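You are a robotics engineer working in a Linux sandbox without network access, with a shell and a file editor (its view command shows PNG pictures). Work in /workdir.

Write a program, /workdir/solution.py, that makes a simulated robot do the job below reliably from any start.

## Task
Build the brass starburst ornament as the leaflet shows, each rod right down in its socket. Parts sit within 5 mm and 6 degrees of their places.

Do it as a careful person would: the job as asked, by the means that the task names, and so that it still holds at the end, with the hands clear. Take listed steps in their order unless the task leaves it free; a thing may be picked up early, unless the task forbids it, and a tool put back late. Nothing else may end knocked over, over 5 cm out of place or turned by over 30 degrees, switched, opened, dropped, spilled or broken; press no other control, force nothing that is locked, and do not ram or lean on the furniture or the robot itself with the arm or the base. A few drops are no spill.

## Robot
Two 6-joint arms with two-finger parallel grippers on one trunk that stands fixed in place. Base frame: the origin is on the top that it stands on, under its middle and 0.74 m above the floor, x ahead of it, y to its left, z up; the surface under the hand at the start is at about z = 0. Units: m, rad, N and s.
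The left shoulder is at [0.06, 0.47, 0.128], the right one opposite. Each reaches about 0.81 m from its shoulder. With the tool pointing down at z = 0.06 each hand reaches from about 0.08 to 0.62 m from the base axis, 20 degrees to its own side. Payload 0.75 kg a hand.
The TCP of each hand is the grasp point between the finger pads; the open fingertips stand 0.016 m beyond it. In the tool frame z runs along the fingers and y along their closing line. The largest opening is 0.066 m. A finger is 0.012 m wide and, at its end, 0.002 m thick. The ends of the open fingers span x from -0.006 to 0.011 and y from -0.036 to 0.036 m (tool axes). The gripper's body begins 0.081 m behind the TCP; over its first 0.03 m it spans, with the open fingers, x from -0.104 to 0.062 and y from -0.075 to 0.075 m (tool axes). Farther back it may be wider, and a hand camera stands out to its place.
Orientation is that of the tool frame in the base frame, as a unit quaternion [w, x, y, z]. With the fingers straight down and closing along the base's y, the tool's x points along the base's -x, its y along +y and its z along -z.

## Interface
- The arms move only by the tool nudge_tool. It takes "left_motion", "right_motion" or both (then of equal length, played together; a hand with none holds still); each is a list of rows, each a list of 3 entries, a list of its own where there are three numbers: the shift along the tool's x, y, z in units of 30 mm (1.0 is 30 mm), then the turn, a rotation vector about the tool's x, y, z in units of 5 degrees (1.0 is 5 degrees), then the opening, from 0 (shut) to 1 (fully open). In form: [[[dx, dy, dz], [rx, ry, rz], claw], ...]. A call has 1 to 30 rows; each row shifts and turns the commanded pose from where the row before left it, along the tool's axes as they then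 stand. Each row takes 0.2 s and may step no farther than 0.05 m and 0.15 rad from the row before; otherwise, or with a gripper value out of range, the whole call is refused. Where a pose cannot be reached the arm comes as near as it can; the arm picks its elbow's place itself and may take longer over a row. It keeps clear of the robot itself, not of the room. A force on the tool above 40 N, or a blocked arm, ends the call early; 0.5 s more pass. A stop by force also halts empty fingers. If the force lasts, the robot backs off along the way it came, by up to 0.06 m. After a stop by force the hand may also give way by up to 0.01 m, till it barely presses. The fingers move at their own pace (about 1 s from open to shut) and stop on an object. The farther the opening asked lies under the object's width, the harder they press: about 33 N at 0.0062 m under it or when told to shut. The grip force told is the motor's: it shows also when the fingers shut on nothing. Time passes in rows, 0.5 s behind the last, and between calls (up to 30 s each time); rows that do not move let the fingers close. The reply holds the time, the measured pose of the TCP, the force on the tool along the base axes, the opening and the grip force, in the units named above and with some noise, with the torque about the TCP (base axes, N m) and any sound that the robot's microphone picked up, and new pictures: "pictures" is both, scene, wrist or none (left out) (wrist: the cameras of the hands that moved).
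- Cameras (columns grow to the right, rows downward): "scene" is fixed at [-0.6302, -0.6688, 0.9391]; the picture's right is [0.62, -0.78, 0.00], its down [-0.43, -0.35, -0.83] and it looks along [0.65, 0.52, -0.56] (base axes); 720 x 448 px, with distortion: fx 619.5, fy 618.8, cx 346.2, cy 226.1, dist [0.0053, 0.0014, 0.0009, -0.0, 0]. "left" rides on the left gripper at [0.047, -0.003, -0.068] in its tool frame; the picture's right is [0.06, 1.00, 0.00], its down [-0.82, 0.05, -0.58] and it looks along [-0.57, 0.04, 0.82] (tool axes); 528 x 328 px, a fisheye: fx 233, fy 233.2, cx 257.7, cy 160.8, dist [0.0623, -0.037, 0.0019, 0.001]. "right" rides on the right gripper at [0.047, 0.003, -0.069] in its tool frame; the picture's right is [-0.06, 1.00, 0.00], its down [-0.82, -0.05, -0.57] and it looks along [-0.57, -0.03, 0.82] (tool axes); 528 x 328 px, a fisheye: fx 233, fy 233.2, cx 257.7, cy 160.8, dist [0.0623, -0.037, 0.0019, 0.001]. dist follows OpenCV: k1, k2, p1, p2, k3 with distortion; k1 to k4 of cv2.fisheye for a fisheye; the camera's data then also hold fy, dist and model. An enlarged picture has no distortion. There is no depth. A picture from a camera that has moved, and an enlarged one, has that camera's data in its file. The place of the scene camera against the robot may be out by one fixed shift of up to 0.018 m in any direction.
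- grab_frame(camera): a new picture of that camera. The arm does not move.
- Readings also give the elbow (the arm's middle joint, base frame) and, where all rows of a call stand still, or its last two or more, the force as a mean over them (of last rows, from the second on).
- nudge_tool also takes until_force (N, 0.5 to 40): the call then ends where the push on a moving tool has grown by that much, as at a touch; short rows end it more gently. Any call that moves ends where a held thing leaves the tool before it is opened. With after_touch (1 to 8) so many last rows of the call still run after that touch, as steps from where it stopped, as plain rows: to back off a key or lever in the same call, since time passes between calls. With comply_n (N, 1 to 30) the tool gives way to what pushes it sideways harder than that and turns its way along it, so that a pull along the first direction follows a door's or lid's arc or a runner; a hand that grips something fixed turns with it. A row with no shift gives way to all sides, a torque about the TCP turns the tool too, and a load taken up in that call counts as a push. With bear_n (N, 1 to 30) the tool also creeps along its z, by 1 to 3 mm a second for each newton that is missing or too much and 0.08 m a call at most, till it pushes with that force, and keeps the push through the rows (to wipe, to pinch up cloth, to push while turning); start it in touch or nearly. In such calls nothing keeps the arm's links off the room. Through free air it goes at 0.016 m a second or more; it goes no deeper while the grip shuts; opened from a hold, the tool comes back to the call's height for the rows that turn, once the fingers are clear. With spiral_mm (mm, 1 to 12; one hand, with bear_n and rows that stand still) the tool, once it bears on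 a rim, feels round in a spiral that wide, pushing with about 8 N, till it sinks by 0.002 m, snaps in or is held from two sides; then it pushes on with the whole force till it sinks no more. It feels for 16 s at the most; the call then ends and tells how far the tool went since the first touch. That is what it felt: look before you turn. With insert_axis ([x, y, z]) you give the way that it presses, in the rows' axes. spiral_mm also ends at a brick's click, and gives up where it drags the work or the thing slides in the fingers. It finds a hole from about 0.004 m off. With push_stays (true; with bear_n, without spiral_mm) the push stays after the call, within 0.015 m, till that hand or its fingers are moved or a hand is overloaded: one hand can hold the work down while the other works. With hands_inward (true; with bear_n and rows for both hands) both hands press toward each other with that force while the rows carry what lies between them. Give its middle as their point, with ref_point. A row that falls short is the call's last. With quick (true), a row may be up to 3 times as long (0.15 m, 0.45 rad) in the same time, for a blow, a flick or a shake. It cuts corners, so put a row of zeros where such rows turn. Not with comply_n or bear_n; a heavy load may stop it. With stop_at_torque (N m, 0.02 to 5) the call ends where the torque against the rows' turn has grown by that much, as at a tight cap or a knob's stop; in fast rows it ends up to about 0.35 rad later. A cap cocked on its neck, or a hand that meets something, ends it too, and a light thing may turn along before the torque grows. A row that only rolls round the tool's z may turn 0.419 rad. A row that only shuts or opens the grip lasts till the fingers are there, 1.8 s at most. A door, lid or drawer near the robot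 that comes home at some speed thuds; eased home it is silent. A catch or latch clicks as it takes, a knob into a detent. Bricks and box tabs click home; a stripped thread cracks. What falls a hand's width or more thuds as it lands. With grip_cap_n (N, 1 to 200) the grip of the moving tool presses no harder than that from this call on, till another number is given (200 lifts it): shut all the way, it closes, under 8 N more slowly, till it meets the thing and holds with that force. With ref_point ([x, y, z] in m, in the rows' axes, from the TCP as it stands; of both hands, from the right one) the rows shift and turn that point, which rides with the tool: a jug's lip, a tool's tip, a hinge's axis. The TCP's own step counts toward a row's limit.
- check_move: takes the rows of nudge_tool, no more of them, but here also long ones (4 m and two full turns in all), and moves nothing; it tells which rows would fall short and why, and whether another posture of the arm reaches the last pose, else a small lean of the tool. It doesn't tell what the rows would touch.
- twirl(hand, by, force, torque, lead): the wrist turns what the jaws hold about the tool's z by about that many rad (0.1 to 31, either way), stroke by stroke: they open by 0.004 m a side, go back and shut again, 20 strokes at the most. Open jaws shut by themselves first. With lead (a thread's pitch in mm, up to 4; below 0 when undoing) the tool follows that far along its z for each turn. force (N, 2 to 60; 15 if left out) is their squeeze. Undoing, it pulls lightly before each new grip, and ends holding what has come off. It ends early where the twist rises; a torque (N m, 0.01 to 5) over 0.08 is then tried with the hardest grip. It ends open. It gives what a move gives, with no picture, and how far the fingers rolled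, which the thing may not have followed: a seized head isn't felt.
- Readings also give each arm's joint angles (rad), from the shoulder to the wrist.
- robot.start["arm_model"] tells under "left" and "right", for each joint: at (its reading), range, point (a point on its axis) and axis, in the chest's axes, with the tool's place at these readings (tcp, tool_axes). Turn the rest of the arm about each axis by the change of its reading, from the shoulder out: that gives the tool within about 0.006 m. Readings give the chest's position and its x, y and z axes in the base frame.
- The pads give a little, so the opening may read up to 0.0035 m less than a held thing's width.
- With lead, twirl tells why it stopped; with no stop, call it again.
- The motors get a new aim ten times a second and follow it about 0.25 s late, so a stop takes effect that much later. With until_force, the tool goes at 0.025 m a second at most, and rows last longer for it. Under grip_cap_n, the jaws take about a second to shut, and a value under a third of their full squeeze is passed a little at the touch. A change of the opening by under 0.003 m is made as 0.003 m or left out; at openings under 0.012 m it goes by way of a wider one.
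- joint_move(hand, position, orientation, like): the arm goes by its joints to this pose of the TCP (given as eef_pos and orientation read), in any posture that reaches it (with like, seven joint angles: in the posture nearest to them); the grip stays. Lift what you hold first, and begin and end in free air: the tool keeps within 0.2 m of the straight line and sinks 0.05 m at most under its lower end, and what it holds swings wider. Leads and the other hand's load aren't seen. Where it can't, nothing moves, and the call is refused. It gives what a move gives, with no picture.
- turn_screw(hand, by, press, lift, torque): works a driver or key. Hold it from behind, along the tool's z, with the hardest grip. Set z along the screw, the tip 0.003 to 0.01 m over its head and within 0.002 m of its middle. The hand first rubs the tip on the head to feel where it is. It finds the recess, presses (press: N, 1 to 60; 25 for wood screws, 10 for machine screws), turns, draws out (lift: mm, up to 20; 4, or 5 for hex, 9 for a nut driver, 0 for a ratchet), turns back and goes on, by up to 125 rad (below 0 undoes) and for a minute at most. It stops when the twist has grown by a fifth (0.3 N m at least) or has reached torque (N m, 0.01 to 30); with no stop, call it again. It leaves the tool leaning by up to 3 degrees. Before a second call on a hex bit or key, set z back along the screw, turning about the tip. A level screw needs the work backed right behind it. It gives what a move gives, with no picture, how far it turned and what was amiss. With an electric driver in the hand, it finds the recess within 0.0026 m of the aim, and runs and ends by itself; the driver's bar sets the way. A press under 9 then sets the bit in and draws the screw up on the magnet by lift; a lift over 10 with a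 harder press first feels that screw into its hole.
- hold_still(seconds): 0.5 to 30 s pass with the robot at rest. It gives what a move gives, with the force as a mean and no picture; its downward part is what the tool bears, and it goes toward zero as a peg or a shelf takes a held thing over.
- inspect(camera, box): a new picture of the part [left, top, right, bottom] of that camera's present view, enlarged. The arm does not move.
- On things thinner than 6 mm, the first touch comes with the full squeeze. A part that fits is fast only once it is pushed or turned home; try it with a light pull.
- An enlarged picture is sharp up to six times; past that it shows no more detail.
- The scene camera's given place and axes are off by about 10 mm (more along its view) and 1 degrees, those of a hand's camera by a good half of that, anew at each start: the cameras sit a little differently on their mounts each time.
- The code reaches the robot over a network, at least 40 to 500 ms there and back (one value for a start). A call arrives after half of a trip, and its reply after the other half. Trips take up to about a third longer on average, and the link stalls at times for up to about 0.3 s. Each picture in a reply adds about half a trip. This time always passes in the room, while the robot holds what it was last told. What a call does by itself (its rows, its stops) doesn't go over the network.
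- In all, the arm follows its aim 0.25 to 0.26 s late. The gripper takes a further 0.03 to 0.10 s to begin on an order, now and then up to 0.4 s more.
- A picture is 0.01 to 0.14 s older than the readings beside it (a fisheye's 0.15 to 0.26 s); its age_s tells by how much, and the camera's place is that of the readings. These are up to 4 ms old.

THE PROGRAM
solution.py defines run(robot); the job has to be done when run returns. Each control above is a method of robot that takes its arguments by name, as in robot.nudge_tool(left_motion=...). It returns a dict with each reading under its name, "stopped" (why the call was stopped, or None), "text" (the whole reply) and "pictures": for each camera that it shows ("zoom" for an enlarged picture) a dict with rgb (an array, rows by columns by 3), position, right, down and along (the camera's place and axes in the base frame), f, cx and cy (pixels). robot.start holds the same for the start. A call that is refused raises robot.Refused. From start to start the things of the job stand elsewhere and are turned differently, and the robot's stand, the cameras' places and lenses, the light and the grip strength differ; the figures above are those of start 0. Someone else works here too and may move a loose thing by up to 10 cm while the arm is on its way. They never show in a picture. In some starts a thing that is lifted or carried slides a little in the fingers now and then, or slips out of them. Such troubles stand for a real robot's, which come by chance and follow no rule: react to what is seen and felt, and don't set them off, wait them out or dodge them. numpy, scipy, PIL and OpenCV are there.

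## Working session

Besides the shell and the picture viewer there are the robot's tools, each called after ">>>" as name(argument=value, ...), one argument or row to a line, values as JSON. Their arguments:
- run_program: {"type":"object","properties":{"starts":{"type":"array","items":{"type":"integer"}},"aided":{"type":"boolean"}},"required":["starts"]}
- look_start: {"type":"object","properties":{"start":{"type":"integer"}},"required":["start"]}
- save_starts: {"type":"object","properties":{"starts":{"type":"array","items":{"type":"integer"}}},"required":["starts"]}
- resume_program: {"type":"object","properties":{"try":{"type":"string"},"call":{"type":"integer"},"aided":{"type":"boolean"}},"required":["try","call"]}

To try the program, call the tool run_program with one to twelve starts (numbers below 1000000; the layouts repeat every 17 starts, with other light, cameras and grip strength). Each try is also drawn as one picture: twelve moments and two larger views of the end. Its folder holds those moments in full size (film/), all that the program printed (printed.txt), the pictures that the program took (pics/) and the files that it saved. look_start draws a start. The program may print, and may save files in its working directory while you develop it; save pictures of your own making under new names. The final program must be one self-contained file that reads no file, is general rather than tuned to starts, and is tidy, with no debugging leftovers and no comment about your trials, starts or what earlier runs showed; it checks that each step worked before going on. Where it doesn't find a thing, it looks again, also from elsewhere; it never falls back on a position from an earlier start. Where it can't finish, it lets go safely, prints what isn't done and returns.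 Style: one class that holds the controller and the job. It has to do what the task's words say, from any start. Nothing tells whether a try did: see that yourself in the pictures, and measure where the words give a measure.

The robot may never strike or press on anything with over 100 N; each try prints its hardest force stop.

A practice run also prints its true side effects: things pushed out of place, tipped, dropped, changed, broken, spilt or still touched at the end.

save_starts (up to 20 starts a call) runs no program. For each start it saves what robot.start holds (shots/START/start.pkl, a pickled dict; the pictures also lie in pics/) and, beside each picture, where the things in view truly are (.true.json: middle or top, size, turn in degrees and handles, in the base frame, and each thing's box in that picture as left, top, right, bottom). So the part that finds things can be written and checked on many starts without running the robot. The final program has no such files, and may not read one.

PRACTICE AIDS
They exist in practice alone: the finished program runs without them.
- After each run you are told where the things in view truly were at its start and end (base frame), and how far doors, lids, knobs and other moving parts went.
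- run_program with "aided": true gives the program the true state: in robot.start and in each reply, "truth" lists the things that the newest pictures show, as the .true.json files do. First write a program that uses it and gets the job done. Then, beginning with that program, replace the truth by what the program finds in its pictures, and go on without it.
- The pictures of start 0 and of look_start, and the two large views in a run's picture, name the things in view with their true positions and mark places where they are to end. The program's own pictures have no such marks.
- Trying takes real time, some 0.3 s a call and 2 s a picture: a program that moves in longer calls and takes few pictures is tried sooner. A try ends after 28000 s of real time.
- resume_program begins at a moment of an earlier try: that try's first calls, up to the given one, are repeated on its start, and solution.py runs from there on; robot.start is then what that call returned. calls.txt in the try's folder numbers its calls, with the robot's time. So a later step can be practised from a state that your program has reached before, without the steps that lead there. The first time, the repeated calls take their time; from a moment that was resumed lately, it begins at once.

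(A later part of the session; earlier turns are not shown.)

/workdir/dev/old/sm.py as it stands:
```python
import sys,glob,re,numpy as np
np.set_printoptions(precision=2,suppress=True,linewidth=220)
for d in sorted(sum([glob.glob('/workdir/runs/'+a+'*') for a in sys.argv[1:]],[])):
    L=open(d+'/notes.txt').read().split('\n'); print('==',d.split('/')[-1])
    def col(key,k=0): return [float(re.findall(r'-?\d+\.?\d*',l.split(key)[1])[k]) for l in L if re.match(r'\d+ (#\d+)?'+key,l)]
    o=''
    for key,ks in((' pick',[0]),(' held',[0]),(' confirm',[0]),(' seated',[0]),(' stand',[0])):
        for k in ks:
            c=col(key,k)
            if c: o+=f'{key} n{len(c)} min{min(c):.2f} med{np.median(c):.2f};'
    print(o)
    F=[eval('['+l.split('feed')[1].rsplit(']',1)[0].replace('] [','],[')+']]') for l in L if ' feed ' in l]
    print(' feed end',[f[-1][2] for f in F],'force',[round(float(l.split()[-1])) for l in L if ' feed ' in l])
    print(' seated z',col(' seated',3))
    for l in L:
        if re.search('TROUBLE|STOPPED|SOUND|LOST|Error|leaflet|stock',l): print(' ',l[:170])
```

>>> run_program(
  starts=[202,203,209,301,302,303,304,305],
)

```text
start 202: the program ran to its end; ended at 1321 s after 1354 calls; force stops 0; side effects: none; picture: runs/031_start202/film.png
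truly, at the start (base frame, m): starburst stand middle [0.302, 0.04, 0.076], turned 140.0 degrees; long gold-tipped rod middle [0.385, 0.321, 0.083], turned -91.0 degrees; black-tipped rod middle [0.326, 0.378, 0.071], turned -91.0 degrees; black-tipped rod middle [0.323, 0.266, 0.071], turned -91.0 degrees; black-tipped rod middle [0.382, 0.209, 0.071], turned -91.0 degrees; black-tipped rod middle [0.336, -0.348, 0.071], turned -96.0 degrees; black-tipped rod middle [0.401, -0.298, 0.071], turned -96.0 degrees; black-tipped rod middle [0.389, -0.41, 0.071], turned -96.0 degrees; short white-tipped rod middle [0.325, 0.322, 0.058], turned -91.0 degrees; short white-tipped rod middle [0.386, 0.377, 0.058], turned -91.0 degrees; short white-tipped rod middle [0.383, 0.265, 0.058], turned -91.0 degrees; short white-tipped rod middle [0.342, -0.292, 0.058], turned -96.0 degrees; short white-tipped rod middle [0.324, -0.459, 0.058], turned -96.0 degrees; short white-tipped rod middle [0.395, -0.354, 0.058], turned -96.0 degrees; oak rod block middle [0.354, 0.294, 0.02], turned -91.0 degrees; oak rod block middle [0.363, -0.379, 0.02], turned -96.0 degrees
truly, at the end (base frame, m): starburst stand middle [0.302, 0.04, 0.076], turned 140.0 degrees; long gold-tipped rod middle [0.302, 0.042, 0.204], turned -116.0 degrees; black-tipped rod middle [0.309, 0.08, 0.182], turned -92.0 degrees; black-tipped rod middle [0.27, 0.066, 0.182], turned 166.0 degrees; black-tipped rod middle [0.339, 0.054, 0.182], turned -79.0 degrees; black-tipped rod middle [0.264, 0.027, 0.182], turned -39.0 degrees; black-tipped rod middle [0.294, 0.001, 0.182], turned -58.0 degrees; black-tipped rod middle [0.333, 0.015, 0.182], turned -81.0 degrees; short white-tipped rod middle [0.339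, 0.086, 0.149], turned 117.0 degrees; short white-tipped rod middle [0.282, 0.096, 0.149], turned -106.0 degrees; short white-tipped rod middle [0.243, 0.05, 0.149], turned -161.0 degrees; short white-tipped rod middle [0.36, 0.03, 0.149], turned -55.0 degrees; short white-tipped rod middle [0.322, -0.016, 0.149], turned -78.0 degrees; short white-tipped rod middle [0.264, -0.006, 0.149], turned 118.0 degrees; oak rod block middle [0.354, 0.294, 0.02], turned -91.0 degrees; oak rod block middle [0.363, -0.379, 0.02], turned -96.0 degrees
Setback: the rod slipped out of the fingers
Setback: the rod slipped out of the fingers
Setback: the rod slipped out of the fingers
Setback: the rod slipped out of the fingers
Setback: a fallen rod had to be moved into the open first
Done: all 13 rods are set.
real 1693 cpu 138 rss 392

start 203: the program ran to its end; ended at 2237 s after 1670 calls; force stops 0; side effects: sb white on the floor; picture: runs/031_start203/film.png
truly, at the start (base frame, m): starburst stand middle [0.295, 0.102, 0.076], turned 170.0 degrees; long gold-tipped rod middle [0.331, 0.364, 0.083], turned -82.0 degrees; black-tipped rod middle [0.264, 0.411, 0.071], turned -82.0 degrees; black-tipped rod middle [0.279, 0.3, 0.071], turned -82.0 degrees; black-tipped rod middle [0.346, 0.253, 0.071], turned -82.0 degrees; black-tipped rod middle [0.237, -0.286, 0.071], turned -93.0 degrees; black-tipped rod middle [0.3, -0.233, 0.071], turned -93.0 degrees; black-tipped rod middle [0.294, -0.345, 0.071], turned -93.0 degrees; short white-tipped rod middle [0.272, 0.356, 0.058], turned -82.0 degrees; short white-tipped rod middle [0.324, 0.419, 0.058], turned -82.0 degrees; short white-tipped rod middle [0.339, 0.308, 0.058], turned -82.0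 degrees; short white-tipped rod middle [0.24, -0.23, 0.058], turned -93.0 degrees; short white-tipped rod middle [0.231, -0.398, 0.058], turned -93.0 degrees; short white-tipped rod middle [0.297, -0.289, 0.058], turned -93.0 degrees; oak rod block middle [0.305, 0.332, 0.02], turned -82.0 degrees; oak rod block middle [0.265, -0.315, 0.02], turned -93.0 degrees
truly, at the end (base frame, m): starburst stand middle [0.295, 0.102, 0.076], turned 170.0 degrees; long gold-tipped rod middle [0.295, 0.105, 0.204], turned -107.0 degrees; black-tipped rod middle [0.321, 0.133, 0.182], turned -52.0 degrees; black-tipped rod middle [0.282, 0.14, 0.182], turned -88.0 degrees; black-tipped rod middle [0.255, 0.109, 0.182], turned -167.0 degrees; black-tipped rod middle [0.269, 0.072, 0.182], turned -43.0 degrees; black-tipped rod middle [0.308, 0.064, 0.182], turned -3.0 degrees; black-tipped rod middle [0.334, 0.095, 0.182], turned -96.0 degrees; short white-tipped rod middle [0.272, 0.356, 0.058], turned -82.0 degrees; short white-tipped rod middle [0.324, 0.419, 0.058], turned -82.0 degrees; short white-tipped rod middle [0.339, 0.308, 0.058], turned -82.0 degrees; short white-tipped rod middle [0.284, 0.044, 0.149], turned -140.0 degrees; short white-tipped rod middle [0.34, 0.064, 0.149], turned -119.0 degrees; short white-tipped rod middle [0.528, -0.864, -0.734], turned -92.0 degrees; oak rod block middle [0.265, -0.315, 0.02], turned -93.0 degrees; oak rod block middle [0.305, 0.332, 0.02], turned -82.0 degrees
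Setback: the rod slipped out of the fingers
Setback: the rod slipped out of the fingers
Setback: a white-tipped rod is nowhere to be seen
Setback: a white-tipped rod is nowhere to be seen
Setback: a white-tipped rod is nowhere to be seen
Not done: 4 white-tipped rod(s) not set.
real 2518 cpu 334 rss 460

start 209: the program ran to its end; ended at 1483 s after 1037 calls; force stops 0; side effects: none; picture: runs/031_start209/film.png
truly, at the start (base frame, m): starburst stand middle [0.267, -0.055, 0.076], turned 58.0 degrees; long gold-tipped rod middle [0.369, 0.312, 0.083], turned -95.0 degrees; black-tipped rod middle [0.315, 0.373, 0.071], turned -95.0 degrees; black-tipped rod middle [0.304, 0.262, 0.071], turned -95.0 degrees; black-tipped rod middle [0.359, 0.2, 0.071], turned -95.0 degrees; black-tipped rod middle [0.286, -0.364, 0.071], turned -90.0 degrees; black-tipped rod middle [0.346, -0.308, 0.071], turned -90.0 degrees; black-tipped rod middle [0.347, -0.42, 0.071], turned -90.0 degrees; short white-tipped rod middle [0.309, 0.318, 0.058], turned -95.0 degrees; short white-tipped rod middle [0.374, 0.368, 0.058], turned -95.0 degrees; short white-tipped rod middle [0.364, 0.256, 0.058], turned -95.0 degrees; short white-tipped rod middle [0.286, -0.308, 0.058], turned -90.0 degrees; short white-tipped rod middle [0.287, -0.476, 0.058], turned -90.0 degrees; short white-tipped rod middle [0.346, -0.364, 0.058], turned -90.0 degrees; oak rod block middle [0.337, 0.287, 0.02], turned -95.0 degrees; oak rod block middle [0.316, -0.392, 0.02], turned -90.0 degrees
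truly, at the end (base frame, m): starburst stand middle [0.268, -0.062, 0.076], turned 56.0 degrees; long gold-tipped rod middle [0.267, -0.062, 0.204], turned -14.0 degrees; black-tipped rod middle [0.308, -0.065, 0.182], turned 5.0 degrees; black-tipped rod middle [0.25, -0.026, 0.182], turned 105.0 degrees; black-tipped rod middle [0.291, -0.028, 0.182], turned -49.0 degrees; black-tipped rod middle [0.246, -0.095, 0.182], turned -16.0 degrees; black-tipped rod middle [0.286, -0.098, 0.182], turned -41.0 degrees; black-tipped rod middle [0.228, -0.059, 0.182], turned -130.0 degrees; short white-tipped rod middle [0.245, 0.07, 0.058], turned -41.0 degrees; short white-tipped rod middle [0.242, 0.152, 0.058], turned -41.0 degrees; short white-tipped rod middle [0.327, 0.079, 0.058], turned -40.0 degrees; short white-tipped rod middle [0.286, -0.308, 0.058], turned -90.0 degrees; short white-tipped rod middle [0.287, -0.476, 0.058], turned -90.0 degrees; short white-tipped rod middle [0.346, -0.364, 0.058], turned -90.0 degrees; oak rod block middle [0.316, -0.392, 0.02], turned -90.0 degrees; oak rod block middle [0.286, 0.075, 0.02], turned -41.0 degrees
Setback: the rod slipped out of the fingers
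Setback: the rod would not go in as it was held
Setback: the fingers would not come to rest over the rod
Setback: the rod is not where it was
Setback: a black-tipped rod is nowhere to be seen
Setback: a black-tipped rod is nowhere to be seen
Setback: the rod slipped out of the fingers
Setback: a white-tipped rod is nowhere to be seen
Not done: 6 white-tipped rod(s) not set.
real 1834 cpu 194 rss 462

start 301: the program ran to its end; ended at 1341 s after 1235 calls; force stops 0; side effects: none; picture: runs/031_start301/film.png
truly, at the start (base frame, m): starburst stand middle [0.279, 0.096, 0.076], turned -98.0 degrees; long gold-tipped rod middle [0.317, 0.355, 0.083], turned -96.0 degrees; black-tipped rod middle [0.263, 0.417, 0.071], turned -96.0 degrees; black-tipped rod middle [0.251, 0.305, 0.071], turned -96.0 degrees; black-tipped rod middle [0.305, 0.243, 0.071], turned -96.0 degrees; black-tipped rod middle [0.29, -0.278, 0.071], turned -96.0 degrees; black-tipped rod middle [0.355, -0.228, 0.071], turned -96.0 degrees; black-tipped rod middle [0.344, -0.34, 0.071], turned -96.0 degrees; short white-tipped rod middle [0.257, 0.361, 0.058], turned -96.0 degrees; short white-tipped rod middle [0.323, 0.41, 0.058], turned -96.0 degrees; short white-tipped rod middle [0.311, 0.299, 0.058], turned -96.0 degrees; short white-tipped rod middle [0.295, -0.222, 0.058], turned -96.0 degrees; short white-tipped rod middle [0.278, -0.389, 0.058], turned -96.0 degrees; short white-tipped rod middle [0.349, -0.284, 0.058], turned -96.0 degrees; oak rod block middle [0.284, 0.33, 0.02], turned -96.0 degrees; oak rod block middle [0.317, -0.309, 0.02], turned -96.0 degrees
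truly, at the end (base frame, m): starburst stand middle [0.279, 0.096, 0.076], turned -98.0 degrees; long gold-tipped rod middle [0.281, 0.095, 0.204], turned -104.0 degrees; black-tipped rod middle [0.248, 0.121, 0.182], turned -146.0 degrees; black-tipped rod middle [0.317, 0.111, 0.182], turned 139.0 degrees; black-tipped rod middle [0.285, 0.136, 0.182], turned -116.0 degrees; black-tipped rod middle [0.273, 0.056, 0.182], turned -89.0 degrees; black-tipped rod middle [0.242, 0.081, 0.182], turned -76.0 degrees; black-tipped rod middle [0.311, 0.071, 0.182], turned -69.0 degrees; short white-tipped rod middle [0.257, 0.151, 0.149], turned -162.0 degrees; short white-tipped rod middle [0.316, 0.143, 0.149], turned -38.0 degrees; short white-tipped rod middle [0.221, 0.104, 0.149], turned 117.0 degrees; short white-tipped rod middle [0.338, 0.088, 0.149], turned 83.0 degrees; short white-tipped rod middle [0.302, 0.041, 0.149], turned 180.0 degrees; short white-tipped rod middle [0.243, 0.049, 0.149], turned -3.0 degrees; oak rod block middle [0.284, 0.33, 0.02], turned -96.0 degrees; oak rod block middle [0.317, -0.309, 0.02], turned -96.0 degrees
Setback: the rod slipped out of the fingers
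Setback: the rod slipped out of the fingers
Setback: a fallen rod had to be moved into the open first
Setback: the rod slipped out of the fingers
Done: all 13 rods are set.
real 1619 cpu 124 rss 366

start 302: the program ran to its end; ended at 1688 s after 1504 calls; force stops 0; side effects: none; picture: runs/031_start302/film.png
truly, at the start (base frame, m): starburst stand middle [0.284, 0.097, 0.076], turned -133.0 degrees; long gold-tipped rod middle [0.332, 0.356, 0.083], turned -113.0 degrees; black-tipped rod middle [0.299, 0.431, 0.071], turned -113.0 degrees; black-tipped rod middle [0.255, 0.328, 0.071], turned -113.0 degrees; black-tipped rod middle [0.288, 0.253, 0.071], turned -113.0 degrees; black-tipped rod middle [0.28, -0.314, 0.071], turned -73.0 degrees; black-tipped rod middle [0.321, -0.244, 0.071], turned -73.0 degrees; black-tipped rod middle [0.353, -0.351, 0.071], turned -73.0 degrees; short white-tipped rod middle [0.277, 0.379, 0.058], turned -113.0 degrees; short white-tipped rod middle [0.354, 0.407, 0.058], turned -113.0 degrees; short white-tipped rod middle [0.31, 0.304, 0.058], turned -113.0 degrees; short white-tipped rod middle [0.264, -0.261, 0.058], turned -73.0 degrees; short white-tipped rod middle [0.312, -0.422, 0.058], turned -73.0 degrees; short white-tipped rod middle [0.337, -0.297, 0.058], turned -73.0 degrees; oak rod block middle [0.293, 0.342, 0.02], turned -113.0 degrees; oak rod block middle [0.317, -0.333, 0.02], turned -73.0 degrees
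truly, at the end (base frame, m): starburst stand middle [0.284, 0.097, 0.076], turned -133.0 degrees; long gold-tipped rod middle [0.285, 0.097, 0.204], turned -125.0 degrees; black-tipped rod middle [0.273, 0.136, 0.182], turned -130.0 degrees; black-tipped rod middle [0.245, 0.106, 0.182], turned 12.0 degrees; black-tipped rod middle [0.311, 0.126, 0.182], turned 179.0 degrees; black-tipped rod middle [0.296, 0.059, 0.182], turned -47.0 degrees; black-tipped rod middle [0.257, 0.068, 0.182], turned -55.0 degrees; black-tipped rod middle [0.323, 0.088, 0.182], turned 162.0 degrees; short white-tipped rod middle [0.341, 0.114, 0.149], turned -49.0 degrees; short white-tipped rod middle [0.298, 0.155, 0.149], turned -21.0 degrees; short white-tipped rod middle [0.241, 0.138, 0.149], turned -132.0 degrees; short white-tipped rod middle [0.327, 0.056, 0.149], turned -110.0 degrees; short white-tipped rod middle [0.227, 0.08, 0.149], turned -115.0 degrees; short white-tipped rod middle [0.27, 0.039, 0.149], turned -84.0 degrees; oak rod block middle [0.293, 0.342, 0.02], turned -113.0 degrees; oak rod block middle [0.316, -0.333, 0.02], turned -73.0 degrees
Setback: the rod slipped out of the fingers
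Setback: stopped in row 9 (left hand): the held thing left the tool; the commanded pose is now the measured one
Setback: the rod is not where it was
Setback: the rod slipped out of the fingers
Setback: the rod slipped out of the fingers
Setback: the rod slipped out of the fingers
Setback: a fallen rod had to be moved into the open first
Done: all 13 rods are set.
real 2091 cpu 227 rss 490

start 303: the program ran to its end; ended at 1498 s after 1419 calls; force stops 0; side effects: none; picture: runs/031_start303/film.png
truly, at the start (base frame, m): starburst stand middle [0.268, -0.011, 0.076], turned -111.0 degrees; long gold-tipped rod middle [0.323, 0.36, 0.083], turned -95.0 degrees; black-tipped rod middle [0.269, 0.422, 0.071], turned -95.0 degrees; black-tipped rod middle [0.258, 0.31, 0.071], turned -95.0 degrees; black-tipped rod middle [0.313, 0.249, 0.071], turned -95.0 degrees; black-tipped rod middle [0.284, -0.285, 0.071], turned -86.0 degrees; black-tipped rod middle [0.34, -0.225, 0.071], turned -86.0 degrees; black-tipped rod middle [0.347, -0.337, 0.071], turned -86.0 degrees; short white-tipped rod middle [0.264, 0.366, 0.058], turned -95.0 degrees; short white-tipped rod middle [0.328, 0.416, 0.058], turned -95.0 degrees; short white-tipped rod middle [0.318, 0.305, 0.058], turned -95.0 degrees; short white-tipped rod middle [0.28, -0.229, 0.058], turned -86.0 degrees; short white-tipped rod middle [0.291, -0.397, 0.058], turned -86.0 degrees; short white-tipped rod middle [0.343, -0.281, 0.058], turned -86.0 degrees; oak rod block middle [0.291, 0.335, 0.02], turned -95.0 degrees; oak rod block middle [0.316, -0.311, 0.02], turned -86.0 degrees
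truly, at the end (base frame, m): starburst stand middle [0.268, -0.011, 0.076], turned -111.0 degrees; long gold-tipped rod middle [0.266, -0.013, 0.204], turned -123.0 degrees; black-tipped rod middle [0.283, 0.026, 0.182], turned -71.0 degrees; black-tipped rod middle [0.307, -0.004, 0.182], turned 89.0 degrees; black-tipped rod middle [0.243, 0.021, 0.182], turned -165.0 degrees; black-tipped rod middle [0.228, -0.016, 0.182], turned -52.0 degrees; black-tipped rod middle [0.293, -0.042, 0.182], turned -121.0 degrees; black-tipped rod middle [0.254, -0.048, 0.182], turned -86.0 degrees; short white-tipped rod middle [0.259, 0.048, 0.149], turned 48.0 degrees; short white-tipped rod middle [0.315, 0.026, 0.149], turned -89.0 degrees; short white-tipped rod middle [0.213, 0.011, 0.149], turned -146.0 degrees; short white-tipped rod middle [0.222, -0.048, 0.149], turned -16.0 degrees; short white-tipped rod middle [0.323, -0.032, 0.149], turned -97.0 degrees; short white-tipped rod middle [0.277, -0.07, 0.149], turned -155.0 degrees; oak rod block middle [0.29, 0.336, 0.02], turned -95.0 degrees; oak rod block middle [0.315, -0.311, 0.02], turned -86.0 degrees
Setback: the rod slipped out of the fingers
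Setback: a fallen rod had to be moved into the open first
Setback: the rod slipped out of the fingers
Setback: the rod slipped out of the fingers
Setback: the rod slipped out of the fingers
Done: all 13 rods are set.
real 1886 cpu 185 rss 435

start 304: the program ran to its end; ended at 2176 s after 1455 calls; force stops 0; side effects: none; picture: runs/031_start304/film.png
truly, at the start (base frame, m): starburst stand middle [0.302, 0.04, 0.076], turned 140.0 degrees; long gold-tipped rod middle [0.385, 0.321, 0.083], turned -91.0 degrees; black-tipped rod middle [0.326, 0.378, 0.071], turned -91.0 degrees; black-tipped rod middle [0.323, 0.266, 0.071], turned -91.0 degrees; black-tipped rod middle [0.382, 0.209, 0.071], turned -91.0 degrees; black-tipped rod middle [0.336, -0.348, 0.071], turned -96.0 degrees; black-tipped rod middle [0.401, -0.298, 0.071], turned -96.0 degrees; black-tipped rod middle [0.389, -0.41, 0.071], turned -96.0 degrees; short white-tipped rod middle [0.325, 0.322, 0.058], turned -91.0 degrees; short white-tipped rod middle [0.386, 0.377, 0.058], turned -91.0 degrees; short white-tipped rod middle [0.383, 0.265, 0.058], turned -91.0 degrees; short white-tipped rod middle [0.342, -0.292, 0.058], turned -96.0 degrees; short white-tipped rod middle [0.324, -0.459, 0.058], turned -96.0 degrees; short white-tipped rod middle [0.395, -0.354, 0.058], turned -96.0 degrees; oak rod block middle [0.354, 0.294, 0.02], turned -91.0 degrees; oak rod block middle [0.363, -0.379, 0.02], turned -96.0 degrees
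truly, at the end (base frame, m): starburst stand middle [0.302, 0.04, 0.076], turned 140.0 degrees; long gold-tipped rod middle [0.302, 0.042, 0.204], turned -116.0 degrees; black-tipped rod middle [0.308, 0.08, 0.182], turned -107.0 degrees; black-tipped rod middle [0.271, 0.067, 0.182], turned -151.0 degrees; black-tipped rod middle [0.339, 0.054, 0.182], turned -162.0 degrees; black-tipped rod middle [0.264, 0.027, 0.182], turned -13.0 degrees; black-tipped rod middle [0.295, 0.001, 0.182], turned -45.0 degrees; black-tipped rod middle [0.333, 0.015, 0.182], turned -79.0 degrees; short white-tipped rod middle [0.243, 0.051, 0.149], turned -135.0 degrees; short white-tipped rod middle [0.282, 0.096, 0.149], turned -173.0 degrees; short white-tipped rod middle [0.34, 0.086, 0.149], turned -69.0 degrees; short white-tipped rod middle [0.36, 0.03, 0.149], turned -38.0 degrees; short white-tipped rod middle [0.322, -0.015, 0.149], turned -79.0 degrees; short white-tipped rod middle [0.263, -0.005, 0.149], turned -37.0 degrees; oak rod block middle [0.354, 0.294, 0.02], turned -91.0 degrees; oak rod block middle [0.363, -0.379, 0.02], turned -96.0 degrees
Setback: the rod slipped out of the fingers
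Setback: stopped in row 7 (left hand): the held thing left the tool; the commanded pose is now the measured one
Setback: stopped in row 9 (left hand): the held thing left the tool; the commanded pose is now the measured one
Setback: the rod slipped out of the fingers
Setback: the rod slipped out of the fingers
Setback: the rod slipped out of the fingers
Setback: a fallen rod had to be moved into the open first
Done: all 13 rods are set.
real 2358 cpu 211 rss 462

start 305: the program ran to its end; ended at 2480 s after 2275 calls; force stops 0; side effects: none; picture: runs/031_start305/film.png
truly, at the start (base frame, m): starburst stand middle [0.295, 0.102, 0.076], turned 170.0 degrees; long gold-tipped rod middle [0.331, 0.364, 0.083], turned -82.0 degrees; black-tipped rod middle [0.264, 0.411, 0.071], turned -82.0 degrees; black-tipped rod middle [0.279, 0.3, 0.071], turned -82.0 degrees; black-tipped rod middle [0.346, 0.253, 0.071], turned -82.0 degrees; black-tipped rod middle [0.237, -0.286, 0.071], turned -93.0 degrees; black-tipped rod middle [0.3, -0.233, 0.071], turned -93.0 degrees; black-tipped rod middle [0.294, -0.345, 0.071], turned -93.0 degrees; short white-tipped rod middle [0.272, 0.356, 0.058], turned -82.0 degrees; short white-tipped rod middle [0.324, 0.419, 0.058], turned -82.0 degrees; short white-tipped rod middle [0.339, 0.308, 0.058], turned -82.0 degrees; short white-tipped rod middle [0.24, -0.23, 0.058], turned -93.0 degrees; short white-tipped rod middle [0.231, -0.398, 0.058], turned -93.0 degrees; short white-tipped rod middle [0.297, -0.289, 0.058], turned -93.0 degrees; oak rod block middle [0.305, 0.332, 0.02], turned -82.0 degrees; starburst leaflet middle [0.543, 0.406, 0.133], turned -89.0 degrees
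truly, at the end (base frame, m): starburst stand middle [0.295, 0.102, 0.076], turned 170.0 degrees; long gold-tipped rod middle [0.297, 0.103, 0.204], turned -106.0 degrees; black-tipped rod middle [0.281, 0.14, 0.182], turned -143.0 degrees; black-tipped rod middle [0.334, 0.094, 0.182], turned 86.0 degrees; black-tipped rod middle [0.321, 0.133, 0.182], turned 113.0 degrees; black-tipped rod middle [0.308, 0.064, 0.182], turned -68.0 degrees; black-tipped rod middle [0.269, 0.071, 0.182], turned -48.0 degrees; black-tipped rod middle [0.256, 0.11, 0.182], turned 177.0 degrees; short white-tipped rod middle [0.239, 0.082, 0.149], turned -94.0 degrees; short white-tipped rod middle [0.306, 0.161, 0.149], turned -64.0 degrees; short white-tipped rod middle [0.351, 0.123, 0.149], turned -96.0 degrees; short white-tipped rod middle [0.284, 0.044, 0.149], turned -139.0 degrees; short white-tipped rod middle [0.34, 0.063, 0.149], turned -144.0 degrees; short white-tipped rod middle [0.25, 0.141, 0.149], turned -125.0 degrees; oak rod block middle [0.265, -0.315, 0.02], turned -93.0 degrees; oak rod block middle [0.304, 0.332, 0.02], turned -82.0 degrees
Setback: the rod slipped out of the fingers
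Setback: a fallen rod had to be moved into the open first
Setback: the rod slipped out of the fingers
Setback: a fallen rod had to be moved into the open first
Setback: the rod slipped out of the fingers
Setback: a fallen rod had to be moved into the open first
Setback: the rod slipped out of the fingers
Setback: the rod would not go in as it was held
Setback: the rod would not go in as it was held
Done: all 13 rods are set.
real 2964 cpu 312 rss 542
```

```bash
cd /workdir/dev; python3 sm.py 031_start209 031_start203 031_start305; grep -n "DROP" -A75 /workdir/runs/031_start209/notes.txt | cut -c1-220 | sed -n 1,150p
```

```text
== 031_start203
 pick n22 min0.85 med0.90; held n26 min-0.30 med0.47; confirm n12 min0.66 med0.82; stand n41 min0.67 med0.75; inserts 15 feeds 9 / 10
 end z [-22.1, -21.8, -21.8, -22.2, -20.9, -22.1, -21.6, -21.8, -22.2] F [4, 3, 5, 6, 1, 1, 3, 3, 6] off max 1.45
 release min score 0.46 lift [0, 1, -2, 1, 1, 0, 2, 1, 1]
  444  DROP 5 [ 0.33 -0.16  0.21]
  445  SOUND ['heard: thud']
  447  TROUBLE the rod slipped out of the fingers
  448 #61 LOST [ 0.34 -0.12  0.18] 0.0
  475  REVIEW [0, 1, 2, 3, 4] [] [[-0.0, -1.0, 0.0, 1.0], [-1.0, -3.0, -3.0], [-1.0, -1.0], [-1.0, -1.0], [-2.0, -1.0, -0.0], [], [], [], [], [], [], [], []]
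  767  DROP 9 [ 0.29 -0.29  0.19]
  770  TROUBLE the rod slipped out of the fingers
  771  SOUND ['heard: thud, thud']
  771 #130 LOST [ 0.27 -0.29  0.19] 0.0
  798  REVIEW [0, 1, 2, 3, 4, 5, 6, 11, 12] [] [[-1.0, -0.0, 0.0, -0.0], [-2.0, -2.0, -3.0], [-1.0, -1.0], [-1.0, -1.0], [-2.0, 0.0, -0.0], [-1.0, -1.0, -3.0], [-0.0, -1.0, -2.0, 7.0], [], [], [], [], [
  1246  TROUBLE a white-tipped rod is nowhere to be seen
  1739  TROUBLE a white-tipped rod is nowhere to be seen
  2212  TROUBLE a white-tipped rod is nowhere to be seen
  ['0.53'] ['bbbgwww', 'bbbwww', '', 'www', '', 'www', '', 'www']
== 031_start209
 pick n22 min0.58 med0.85; held n33 min-0.46 med0.25; confirm n12 min0.45 med0.65; stand n53 min0.65 med0.77; inserts 19 feeds 7 / 8
 end z [-22.7, -22.2, -22.8, -22.5, -21.8, -22.2, -21.7] F [3, 1, 1, 5, 3, 6, 3] off max 0.57
 release min score 0.44 lift [-1, 0, 0, 0, 0, 0, -1]
  242  DROP 0 [0.37 0.29 0.26]
  245  TROUBLE the rod slipped out of the fingers
  246 #21 LOST [0.37 0.29 0.27] 0.0
  258  REVIEW [] [] [[], [], [], [], [], [], [], [], [], [], [], [], []]
  379  LAY left [-103.25 -103.25] [0.1  0.2  0.01] [ 0.87  0.5  -0.03] [0.07 0.07 0.06] 0.034 0.17
  399  TROUBLE the rod would not go in as it was held
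  412  REVIEW [] [] [[], [], [], [], [], [], [], [], [], [], [], [], []]
  460  TROUBLE the fingers would not come to rest over the rod
  474  REVIEW [] [] [[], [], [], [], [], [], [], [], [], [], [], [], []]
  579  TROUBLE the rod is not where it was
  591  REVIEW [0] [] [[-3.0, -0.0], [], [], [], [], [], [], [], [], [], [], [], []]
  684  TROUBLE a black-tipped rod is nowhere to be seen
  761  TROUBLE a black-tipped rod is nowhere to be seen
  1176  DROP 6 [ 0.23 -0.19  0.32]
  1177  SOUND ['heard: thud']
  1179  TROUBLE the rod slipped out of the fingers
  1181 #185 LOST [ 0.2  -0.18  0.28] 0.0
  1201  REVIEW [0, 1, 2, 3, 5, 6] [] [[-2.0, -1.0, -2.0], [-0.0, -2.0, 0.0], [-1.0, -0.0, -0.0], [-1.0, -4.0], [], [11.0, -1.0, -1.0], [-3.0, -2.0, 0.0], [], [], [], [], [], []]
  1379  REVIEW [0, 1, 2, 3, 4, 5, 6] [] [[1.0, -0.0, -2.0, 0.0], [1.0, -3.0, -3.0, -1.0], [0.0, -0.0, -1.0, -1.0, -0.0], [0.0, -4.0, -2.0, -1.0], [-1.0, -1.0, -1.0, -4.0], [6.0, -0.0, -2.0, -1.0, -0.0],
  1474  TROUBLE a white-tipped rod is nowhere to be seen
  ['0.51'] ['bbbgwww', 'bbbwww', '', 'bbbwww', '', 'bbbwww', '', 'bbbwww', 'www', '']
== 031_start305
 pick n44 min0.62 med0.92; held n48 min0.20 med0.52; confirm n29 min0.68 med0.82; stand n97 min0.67 med0.79; inserts 33 feeds 13 / 25
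 end z [-22.8, -22.1, -21.3, -21.3, -21.5, -21.5, -21.5, -21.0, -22.0, -21.6, -21.9, -21.4, -21.8] F [4, 4, 5, 3, 2, -1, 1, 1, 6, 8, 2, 1, 5] off max 3.5
 release min score 0.22 lift [0, 0, 2, 5, 2, 0, 0, 2, 1, 1, 1, 2, 2]
  330  DROP 2 [0.28 0.29 0.22]
  333  TROUBLE the rod slipped out of the fingers
  334 #41 LOST [0.28 0.28 0.2 ] 0.0
  346  REVIEW [0, 3] [] [[1.0, -3.0], [], [], [-1.0, 2.0], [], [], [], [], [], [], [], [], []]
  420  LAY left [-76.06 -76.06] [ 0.17 -0.05  0.01] [-0.87 -0.5  -0.04] [0.04 0.05 0.05] 0.0339 0.13
  446  TROUBLE a fallen rod had to be moved into the open first
  459  REVIEW [0, 3] [] [[-5.0, -2.0], [], [], [-1.0, -1.0], [], [], [], [], [], [], [], [], []]
  606  DROP 3 [0.36 0.2  0.24]
  608  SOUND ['heard: thud']
  609  TROUBLE the rod slipped out of the fingers
  610 #85 LOST [0.36 0.17 0.23] 0.0
  621  REVIEW [0, 1, 3] [] [[2.0, -0.0], [-0.0, 0.0], [], [-2.0, -2.0], [], [], [], [], [], [], [], [], []]
  932  LAY left [90.11 90.11] [0.07 0.19 0.01] [ 0.87 -0.5  -0.04] [0.07 0.07 0.06] 0.0337 0.15
  963  TROUBLE a fallen rod had to be moved into the open first
  975  REVIEW [0, 1, 3] [] [[-1.0, -1.0], [-2.0, -0.0], [], [-2.0, -1.0], [], [], [], [], [], [], [], [], []]
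  1367  DROP 9 [ 0.23 -0.03  0.19]
  1370  TROUBLE the rod slipped out of the fingers
  1371 #214 LOST [0.23 0.01 0.16] 0.0
  1401  REVIEW [0, 1, 2, 3, 4, 5, 6, 11, 12] [] [[-3.0, -0.0], [0.0, -6.0, -1.0, -1.0], [-4.0, -0.0, -1.0], [-0.0, -0.0, -1.0], [-1.0, -2.0, -0.0, -3.0], [0.0, -3.0, -0.0], [-3.0, -2.0, -1.0, -2.0], [],
  1448  LAY right [89.82 89.82] [ 0.14 -0.12  0.01] [-0.5  -0.87 -0.04] [0.07 0.06 0.06] 0.0338 0.13
  1466  TROUBLE a fallen rod had to be moved into the open first
  1495  REVIEW [0, 1, 2, 3, 4, 5, 6, 11, 12] [] [[-2.0, 0.0, -0.0, -3.0], [-1.0, -2.0, -1.0], [-1.0, -1.0, -2.0, -0.0], [-1.0, -0.0], [-3.0, -1.0, 0.0], [-1.0, -3.0], [-2.0, -1.0, 1.0, -1.0], [], [], []
  1616  DROP 10 [0.31 0.3  0.19]
  1619  TROUBLE the rod slipped out of the fingers
  1620 #254 LOST [0.31 0.28 0.16] 0.0
  1639  REVIEW [0, 1, 2, 3, 4, 5, 6, 9, 11, 12] [] [[-1.0, -1.0], [-2.0, 0.0, -0.0], [-1.0, -2.0], [-3.0, -1.0, 1.0], [-1.0, -2.0], [-3.0, -1.0], [-1.0, -3.0, -3.0], [], [], [2.0, 1.0, 0.0], [], [-0.0, 
  1943  LAY left [-69.49 -69.49] [0.08 0.18 0.01] [ 0.87  0.5  -0.04] [0.08 0.07 0.06] 0.0338 0.14
  1970  TROUBLE the rod would not go in as it was held
  1992  REVIEW [0, 1, 2, 3, 4, 5, 6, 9, 11, 12] [] [[-1.0, -0.0, 1.0], [-1.0, 3.0, -2.0], [-1.0, -3.0, -1.0], [-2.0, 4.0, -2.0], [-3.0, -0.0, -2.0], [-0.0, -0.0, -2.0], [-0.0, -2.0], [], [], [-0.0, 0.0]
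  2097  REVIEW [0, 1, 2, 3, 4, 5, 6, 9, 10, 11, 12] [] [[-1.0, 0.0], [-0.0, 1.0, -1.0], [0.0, -1.0], [-2.0, -1.0], [-1.0, 3.0], [-0.0, 1.0], [-0.0, -1.0, 2.0], [], [], [5.0, 0.0, 3.0], [5.0, 2.0], [0.0,
  2246  LAY left [10.68 66.  ] [0.16 0.22 0.01] [-0.87 -0.5  -0.04] [0.08 0.07 0.06] 0.0198 0.11
  2278  TROUBLE the rod would not go in as it was held
  2307  REVIEW [0, 1, 2, 3, 4, 5, 6, 9, 10, 11, 12] [] [[1.0, -2.0, 1.0], [0.0, -3.0, -0.0], [-2.0, 4.0, -0.0], [1.0, 1.0, -0.0], [5.0, 1.0], [-0.0, -1.0], [-0.0, 0.0, -1.0], [], [], [2.0, -0.0, 2.0], [
  2472  REVIEW [0, 1, 2, 3, 4, 5, 6, 7, 8, 9, 10, 11, 12] [] [[-1.0, -1.0], [-1.0, -0.0, -1.0], [-1.0, -2.0], [-2.0, 0.0], [-1.0, -2.0], [-0.0, -3.0, 1.0], [-1.0, -3.0], [-0.0, -1.0, 1.0], [11.0, -1.0, 
  ['0.54'] ['bbbgwww', 'bbbwww']
36:242  DROP 0 [0.37 0.29 0.26]
37-245  TROUBLE the rod slipped out of the fingers
38-246 #21 LOST [0.37 0.29 0.27] 0.0
39-250 #22 stand left 0.77 [0.03 0.46 1.21] [ 0.06  0.5  -0.24]
40-250 #23 socket 0 0.27 2.69 19.21
41-258 #24 stand left 0.78 [ 0.23  0.95 -0.5 ] [-0.43  0.31  0.03]
42-258 #25 socket 0 0.45 3.34 3.85
43-258  REVIEW [] [] [[], [], [], [], [], [], [], [], [], [], [], [], []]
44-264 #26 scan left [0.37 0.29 0.  ] [array([0.26, 0.28, 0.01])]
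45-270 #27 scan left [0.26 0.28 0.01] [array([0.24, 0.3 , 0.01]), array([0.35, 0.18, 0.01])]
46-270 #28 lying 0.67 [219.72 293.42   7.92 340.96 275.12  73.39]
47-278 #29 scan left [0.26 0.29 0.03] [array([0.25, 0.28, 0.04])]
48-278 #30 lying 0.41 [348.55 278.91  54.57 222.77 300.05  -0.7 ]
49-286 #31 scan left [0.26 0.29 0.03] [array([0.21, 0.28, 0.04]), array([0.31, 0.29, 0.04])]
50-286 #32 lying 0.78 [219.97 294.48   5.6  338.82 275.38  75.1 ]
51-286  PICK left gold table [0.21 0.3  0.  ] -76.0 0.0146 13.66 0.0381 0.0167 15 0.0042
52-293 #33 pick 0.68 [ 0.34  0.06 -0.07] [ 0.9   0.05 -1.58]
53-293  aside left [ 0.3   2.35 46.15] [ 5.81 -3.77  1.28  1.15  9.77 -4.69] [-0.3 -1.9  0.2]
54-295  centred left [ 0.19  0.33 44.45] [ 6.28 -5.85  1.8   2.48  9.96 -4.54] [-0.6 -1.  -1.6]
55-297 #34 pick 0.77 [-1.35  0.04  0.68] [ 0.13 -0.01 -0.24]
56-297  aside left [ 0.44  2.58 12.03] [ 6.28 -5.85  1.8   2.48  9.96 -4.54] [-0.3 -0.9  2. ]
57-298  centred left [ 0.56  1.1  12.6 ] [ 5.53 -6.3   3.59  2.45  8.9  -7.22] [ 0.6 -1.9 -1.2]
58-302  left [0.47 1.45 0.15] [-0.5 -0.9  1. ]
59-304  width 0.0138 [-0.5 -0.1  2.7]
60-307 #35 held 0.57 0 [ 5.85  0.09 14.01] [-75.96   0.8 ] tipmove [0.08 0.52] 0.0138 [(0.28, -84.0), (0.12, -70.4)]
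61-307  INSERT left 0 0.2 0.0725 0.0601
62-307  gate 0.52 0.0698 0.0439 [235.82 109.3 ] 0.11
63-321 #36 stand left 0.65 [0.82 0.71 0.91] [-0.03  0.81 -0.27]
64-321 #37 held -0.46 0 [ 6.71  0.04 15.16] [-44.92   1.97] tipmove [72.97  3.08] 0.0134 [(-1.0, -76.0)]
65-321 #38 held -0.17 30 [10.18 -0.47 18.37] [-48.1    0.77] tipmove [70.25 -0.36] 0.0134 [(-0.3, -46.0), (-0.33, -81.0)]
66-321  INSERT left 0 0.2 0.0726 0.0605
67-321  gate 0.8 0.0708 0.099 [182.45 106.55] 0.17
68-326 #39 stand left 0.75 [0.61 0.84 0.32] [-0.14  0.44 -0.39]
69-326 #40 held -0.28 0 [ 5.99  0.01 13.99] [-75.36   1.51] tipmove [1.48 1.66] 0.0134 [(-0.28, -92.6), (-0.5, -90.9)]
70-326 #41 held 0.12 30 [ 8.4   0.19 20.92] [-105.74    7.08] tipmove [-61.19  15.63] 0.0134 [(0.03, -95.7), (-0.06, -95.4)]
71-345 #42 stand left 0.88 [0.32 1.98 0.93] [ 0.46 -0.16  0.14]
72-345 #43 confirm 0.74 [ 3.93 43.08 39.33 56.83] [-0.12 -0.79 -0.04]
73-345  INSERT left 0 0.25 0.0625 0.0384
74-345  gate 2.06 0.0236 0.0976 [394.09  64.11] 0.2
75-351 #44 stand left 0.8 [-0.89  0.35  0.2 ] [ 0.49 -0.24  0.17]
76-351 #45 held -0.13 0 [ 8.06  0.32 20.81] [-81.08   5.63] tipmove [57.71 -1.91] 0.0134 [(-0.23, -95.2), (-1.0, -105.7)]
77-351 #46 held -0.12 30 [ 7.99  0.42 21.06] [-81.23   6.27] tipmove [57.58 -0.26] 0.0134 [(-0.14, -81.3), (-0.14, -81.5)]
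78-351  INSERT left 0 0.25 0.0625 0.0384
79-351  gate 0.93 0.0522 0.0331 [305.36  68.7 ] 0.17
80-357 #47 stand left 0.78 [-0.17  0.19  0.73] [ 0.38 -0.17  0.04]
81-357 #48 held -0.27 0 [ 9.84  0.35 20.68] [-42.54   5.21] tipmove [122.94   5.15] 0.0134 [(-0.28, -42.8), (-0.32, -51.7)]
82-357 #49 held -0.072 30 [ 8.2   0.36 20.66] [-81.13   4.62] tipmove [57.5  -4.31] 0.0134 [(-0.12, -43.7), (-0.18, -69.5)]
83-357  INSERT left 0 0.25 0.0625 0.0384
84-357  gate 0.93 0.0742 0.076 [344.4  105.06] 0.2
85-363 #50 stand left 0.81 [0.49 0.12 0.33] [ 0.35 -0.37  0.13]
86-363 #51 held -0.15 0 [ 8.1   0.5  20.92] [-81.06   7.6 ] tipmove [57.61  3.08] 0.0134 [(-1.0, -105.7)]
87-363 #52 held -0.099 30 [ 7.98  0.54 21.17] [-80.35   7.43] tipmove [59.46  2.8 ] 0.0134 [(-0.35, -58.0), (-0.36, -58.2)]
88-363  INSERT left 0 0.25 0.0626 0.0384
89-363  gate 1.08 0.0803 0.0309 [223.26 107.37] 0.21
90-368 #53 stand left 0.8 [ 0.92 -0.36  0.18] [ 0.25 -0.41 -0.05]
91-368 #54 held 0.12 0 [ 8.82 -0.14 20.13] [-103.25    7.52] tipmove [5.12 0.78] 0.0134 [(-0.01, -82.2), (-0.63, -48.6)]
92-373 #55 stand left 0.77 [0.57 1.46 1.25] [ 0.16 -0.4   0.06]
93-373 #56 confirm 0.62 [ 4.69 40.79 44.69 56.34] [0.05 0.22 0.01]
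94-373  INSERT left 0 0.24 0.0646 0.0435
95-373  gate 1.39 0.0499 0.11 [387.71  65.34] 0.21
96-379 #57 stand left 0.79 [-0.9   0.03 -0.04] [ 0.49 -0.16  0.08]
97-379 #58 held -0.0031 0 [ 8.11  0.52 21.07] [-82.3    7.48] tipmove [50.36  1.68] 0.0134 [(-0.06, -71.9), (-0.48, -60.4)]
98-379 #59 held -0.1 30 [ 8.19  0.51 20.87] [-81.94   7.52] tipmove [50.95  1.82] 0.0134 [(-0.12, -72.2), (-0.13, -71.6)]
99-379  LAY left [-103.25 -103.25] [0.1  0.2  0.01] [ 0.87  0.5  -0.03] [0.07 0.07 0.06] 0.034 0.17
100-399  TROUBLE the rod would not go in as it was held
101-404 #60 stand left 0.76 [ 0.35 -0.02  0.31] [ 0.13 -0.16  0.13]
102-404 #61 socket 0 0.36 3.59 8.67
103-412 #62 stand left 0.78 [-0.21  0.89 -0.95] [-0.41  0.24 -0.03]
104-412 #63 socket 0 0.46 2.78 4.07
105-412  REVIEW [] [] [[], [], [], [], [], [], [], [], [], [], [], [], []]
106-417 #64 scan left [0.14 0.23 0.  ] [array([0.04, 0.18, 0.01]), array([0.22, 0.23, 0.01])]
107-425 #65 scan left [0.04 0.18 0.01] [array([0.03, 0.18, 0.01])]
108-425 #66 lying 0.67 [102.91 208.1    4.77 -25.56 155.28  -0.51]
109-436 #67 scan left [0.06 0.19 0.  ] [array([0.08, 0.2 , 0.01]), array([0.01, 0.17, 0.01])]
110-436 #68 lying 0.61 [102.29 208.98   1.17 -25.82 155.04   0.34]
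111-444 #69 scan left [0.06 0.19 0.  ] [array([0.04, 0.18, 0.01])]
--
356:1176  DROP 6 [ 0.23 -0.19  0.32]
357-1177  SOUND ['heard: thud']
358-1179  TROUBLE the rod slipped out of the fingers
359-1181 #185 LOST [ 0.2  -0.18  0.28] 0.0
360-1183 #186 stand right 0.8 [ 0.21 -0.57 -0.28] [ 0.25 -0.31  0.13]
361-1183 #187 socket 4 0.27 3.1 5.73
362-1190 #188 stand right 0.73 [0.52 0.39 1.27] [0.34 0.59 0.17]
363-1190 #189 socket 4 0.19 2.06 0.93
364-1201 #190 stand right 0.78 [-0.5 -0.  -0.3] [-0.25 -0.44 -0.24]
365-1201 #191 socket 4 0.12 2.33 15.99
366-1201  REVIEW [0, 1, 2, 3, 5, 6] [] [[-2.0, -1.0, -2.0], [-0.0, -2.0, 0.0], [-1.0, -0.0, -0.0], [-1.0, -4.0], [], [11.0, -1.0, -1.0], [-3.0, -2.0, 0.0], [], [], [], [], [], []]
367-1207 #192 scan right [ 0.2  -0.18  0.  ] [array([ 0.24, -0.2 ,  0.01])]
368-1217 #193 scan right [ 0.24 -0.2   0.01] [array([ 0.24, -0.2 ,  0.01])]
369-1217 #194 lying 0.22 [ 149.36 -182.52   -2.13  258.86 -212.63  -12.13]
370-1225 #195 scan right [ 0.24 -0.2   0.01] [array([ 0.2 , -0.2 ,  0.01]), array([ 0.27, -0.32,  0.01]), array([ 0.27, -0.32,  0.01])]
371-1225 #196 lying 0.62 [ 159.9  -183.2     4.25  270.   -212.42   -0.21]
372-1237 #197 scan right [ 0.2  -0.19  0.  ] [array([ 0.22, -0.2 ,  0.01])]
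373-1237 #198 lying 0.61 [ 161.33 -183.81    5.84  271.03 -212.51   -5.9 ]
374-1245 #199 scan right [ 0.2  -0.19  0.  ] [array([ 0.24, -0.21,  0.01])]
375-1245 #200 lying 0.68 [ 168.64 -183.07   -3.55  278.14 -214.78   -2.24]
376-1260 #201 scan right [ 0.21 -0.19  0.  ] [array([ 0.24, -0.21,  0.01])]
377-1260 #202 lying 0.7 [ 160.64 -183.12    4.74  270.25 -211.8    -7.84]
378-1260  PICK right black table [ 0.15 -0.18  0.01] -56.0 0.0146 0.68 0.0672 0.03 0 0.0002
379-1276 #203 pick 0.92 [ 2.06 -2.4  -1.25] [ 0.   -0.07  0.66]
380-1276  aside right [-0.84 -3.7  47.96] [ 0.34 -4.67  0.1  -3.76  1.37  2.96] [0.9 0.7 1.7]
381-1278  centred right [-0.11 -1.56 45.66] [ 2.13 -3.44  1.45 -5.52  3.56  3.86] [-0.3  0.7  0.7]
382-1280 #204 pick 0.93 [-2.01  1.01  2.02] [-0.05  0.02 -1.44]
383-1280  aside right [ 1.04 -0.04 11.24] [ 2.13 -3.44  1.45 -5.52  3.56  3.86] [0.  0.9 0.8]
384-1282  centred right [ 1.29 -0.84 12.09] [ 3.55 -2.61  1.72 -3.86  4.02  2.67] [ 0.9  0.  -3.5]
385-1288  left [ 0.15 -0.62  0.74] [0.  0.5 2. ]
386-1290  width 0.0134 [0.4 0.5 1.8]
387-1293 #205 held 0.43 0 [ 5.93 -0.   10.91] [-57.21  -0.51] tipmove [-1.81 -0.67] 0.0134 [(0.01, -66.8), (-0.13, -69.2)]
388-1293  INSERT right 4 0.28 0.0665 0.0277
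389-1293  gate 0.43 0.0642 0.0534 [238.61 104.92] 0.0924
390-1305 #206 stand right 0.7 [1.97 0.45 1.97] [0.21 0.03 0.37]
391-1305 #207 held 0.18 0 [ 6.14 -0.09 10.3 ] [-57.11  -0.32] tipmove [-0.21  0.3 ] 0.0134 [(-1.0, -57.2)]
392-1309 #208 stand right 0.75 [-1.14  1.46  1.7 ] [0.2  0.35 0.37]
393-1309 #209 confirm 0.55 [-0.67 -3.67  6.03] [ 0.02 -0.01  0.03]
394-1309  INSERT right 4 0.29 0.0671 0.0273
395-1309  gate 0.51 0.0885 0.0382 [332.65 108.69] 0.12
396-1313 #210 stand right 0.74 [0.47 0.2  0.52] [-0.06  0.15  0.36]
397-1313 #211 held 0.27 0 [ 5.85  0.01 10.76] [-57.19  -0.4 ] tipmove [ 0.09 -0.06] 0.0134 [(-1.0, -57.1)]
398-1316 #212 stand right 0.75 [-0.8   0.94  1.4 ] [0.1  0.31 0.24]
399-1316 #213 confirm 0.65 [-0.36 -3.01] [0.06 0.18 0.01]
400-1326    off 0.31 [0.12 0.28 3.27] lead [0. 0.]
401-1328    tip [-0.4  -0.31 -2.97] 0.12
402-1329    tip [ 0.04  0.42 -4.  ] 1.62
403-1331    tip [-0.14  0.33 -6.89] 1.22
404-1332    tip [ -0.23   0.49 -10.2 ] 1.1
405-1334    tip [  0.29   0.6  -17.41] 0.95
406-1335    tip [  0.29   0.19 -21.74] 2.77
407-1335  feed True
408-1339 #214 socket 4 0.44 2.45 -1.33
409-1344 #215 stand right 0.81 [-0.13  0.03  0.08] [0.05 0.25 0.4 ]
410-1344 #216 socket 4 0.74 3.87 -1.19
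411-1353 #217 stand right 0.73 [0.51 0.13 0.67] [0.42 0.43 0.08]
412-1353 #218 socket 4 0.81 3.58 -0.97
413-1364 #219 stand right 0.65 [-0.59 -0.28  0.3 ] [-0.06  0.31 -0.28]
414-1364 #220 socket 4 0.52 3.27 0.2
415-1371 #221 stand right 0.75 [0.62 0.61 0.56] [0.24 0.25 0.05]
416-1371 #222 socket 4 0.96 4.1 -0.97
417-1379 #223 stand right 0.74 [-0.39  0.35 -0.14] [ 0.21 -0.63  0.36]
418-1379 #224 socket 4 0.97 1.93 -3.53
419-1379  REVIEW [0, 1, 2, 3, 4, 5, 6] [] [[1.0, -0.0, -2.0, 0.0], [1.0, -3.0, -3.0, -1.0], [0.0, -0.0, -1.0, -1.0, -0.0], [0.0, -4.0, -2.0, -1.0], [-1.0, -1.0, -1.0, -4.0], [6.0, -0.0, -2.0, -1.0, -0.0], [-3.0, -0.0, -3
420-1388 #225 spot right w0.87@0.350,-0.364 w1.00@0.290,-0.476 w0.79@0.289,-0.308
421-1394 #226 spot right w1.00@0.289,-0.307 w1.00@0.349,-0.363 w0.94@0.290,-0.476
422-1402 #227 spot right w1.00@0.289,-0.306 w0.99@0.350,-0.362 w0.81@0.290,-0.475
423-1402  stock right ['white', 'white', 'white']
424-1412 #228 spot left 
425-1421 #229 spot left 
426-1429 #230 spot left 
427-1429  stock left []
428-1440 #231 scan right [ 0.27 -0.06  0.  ] []
```

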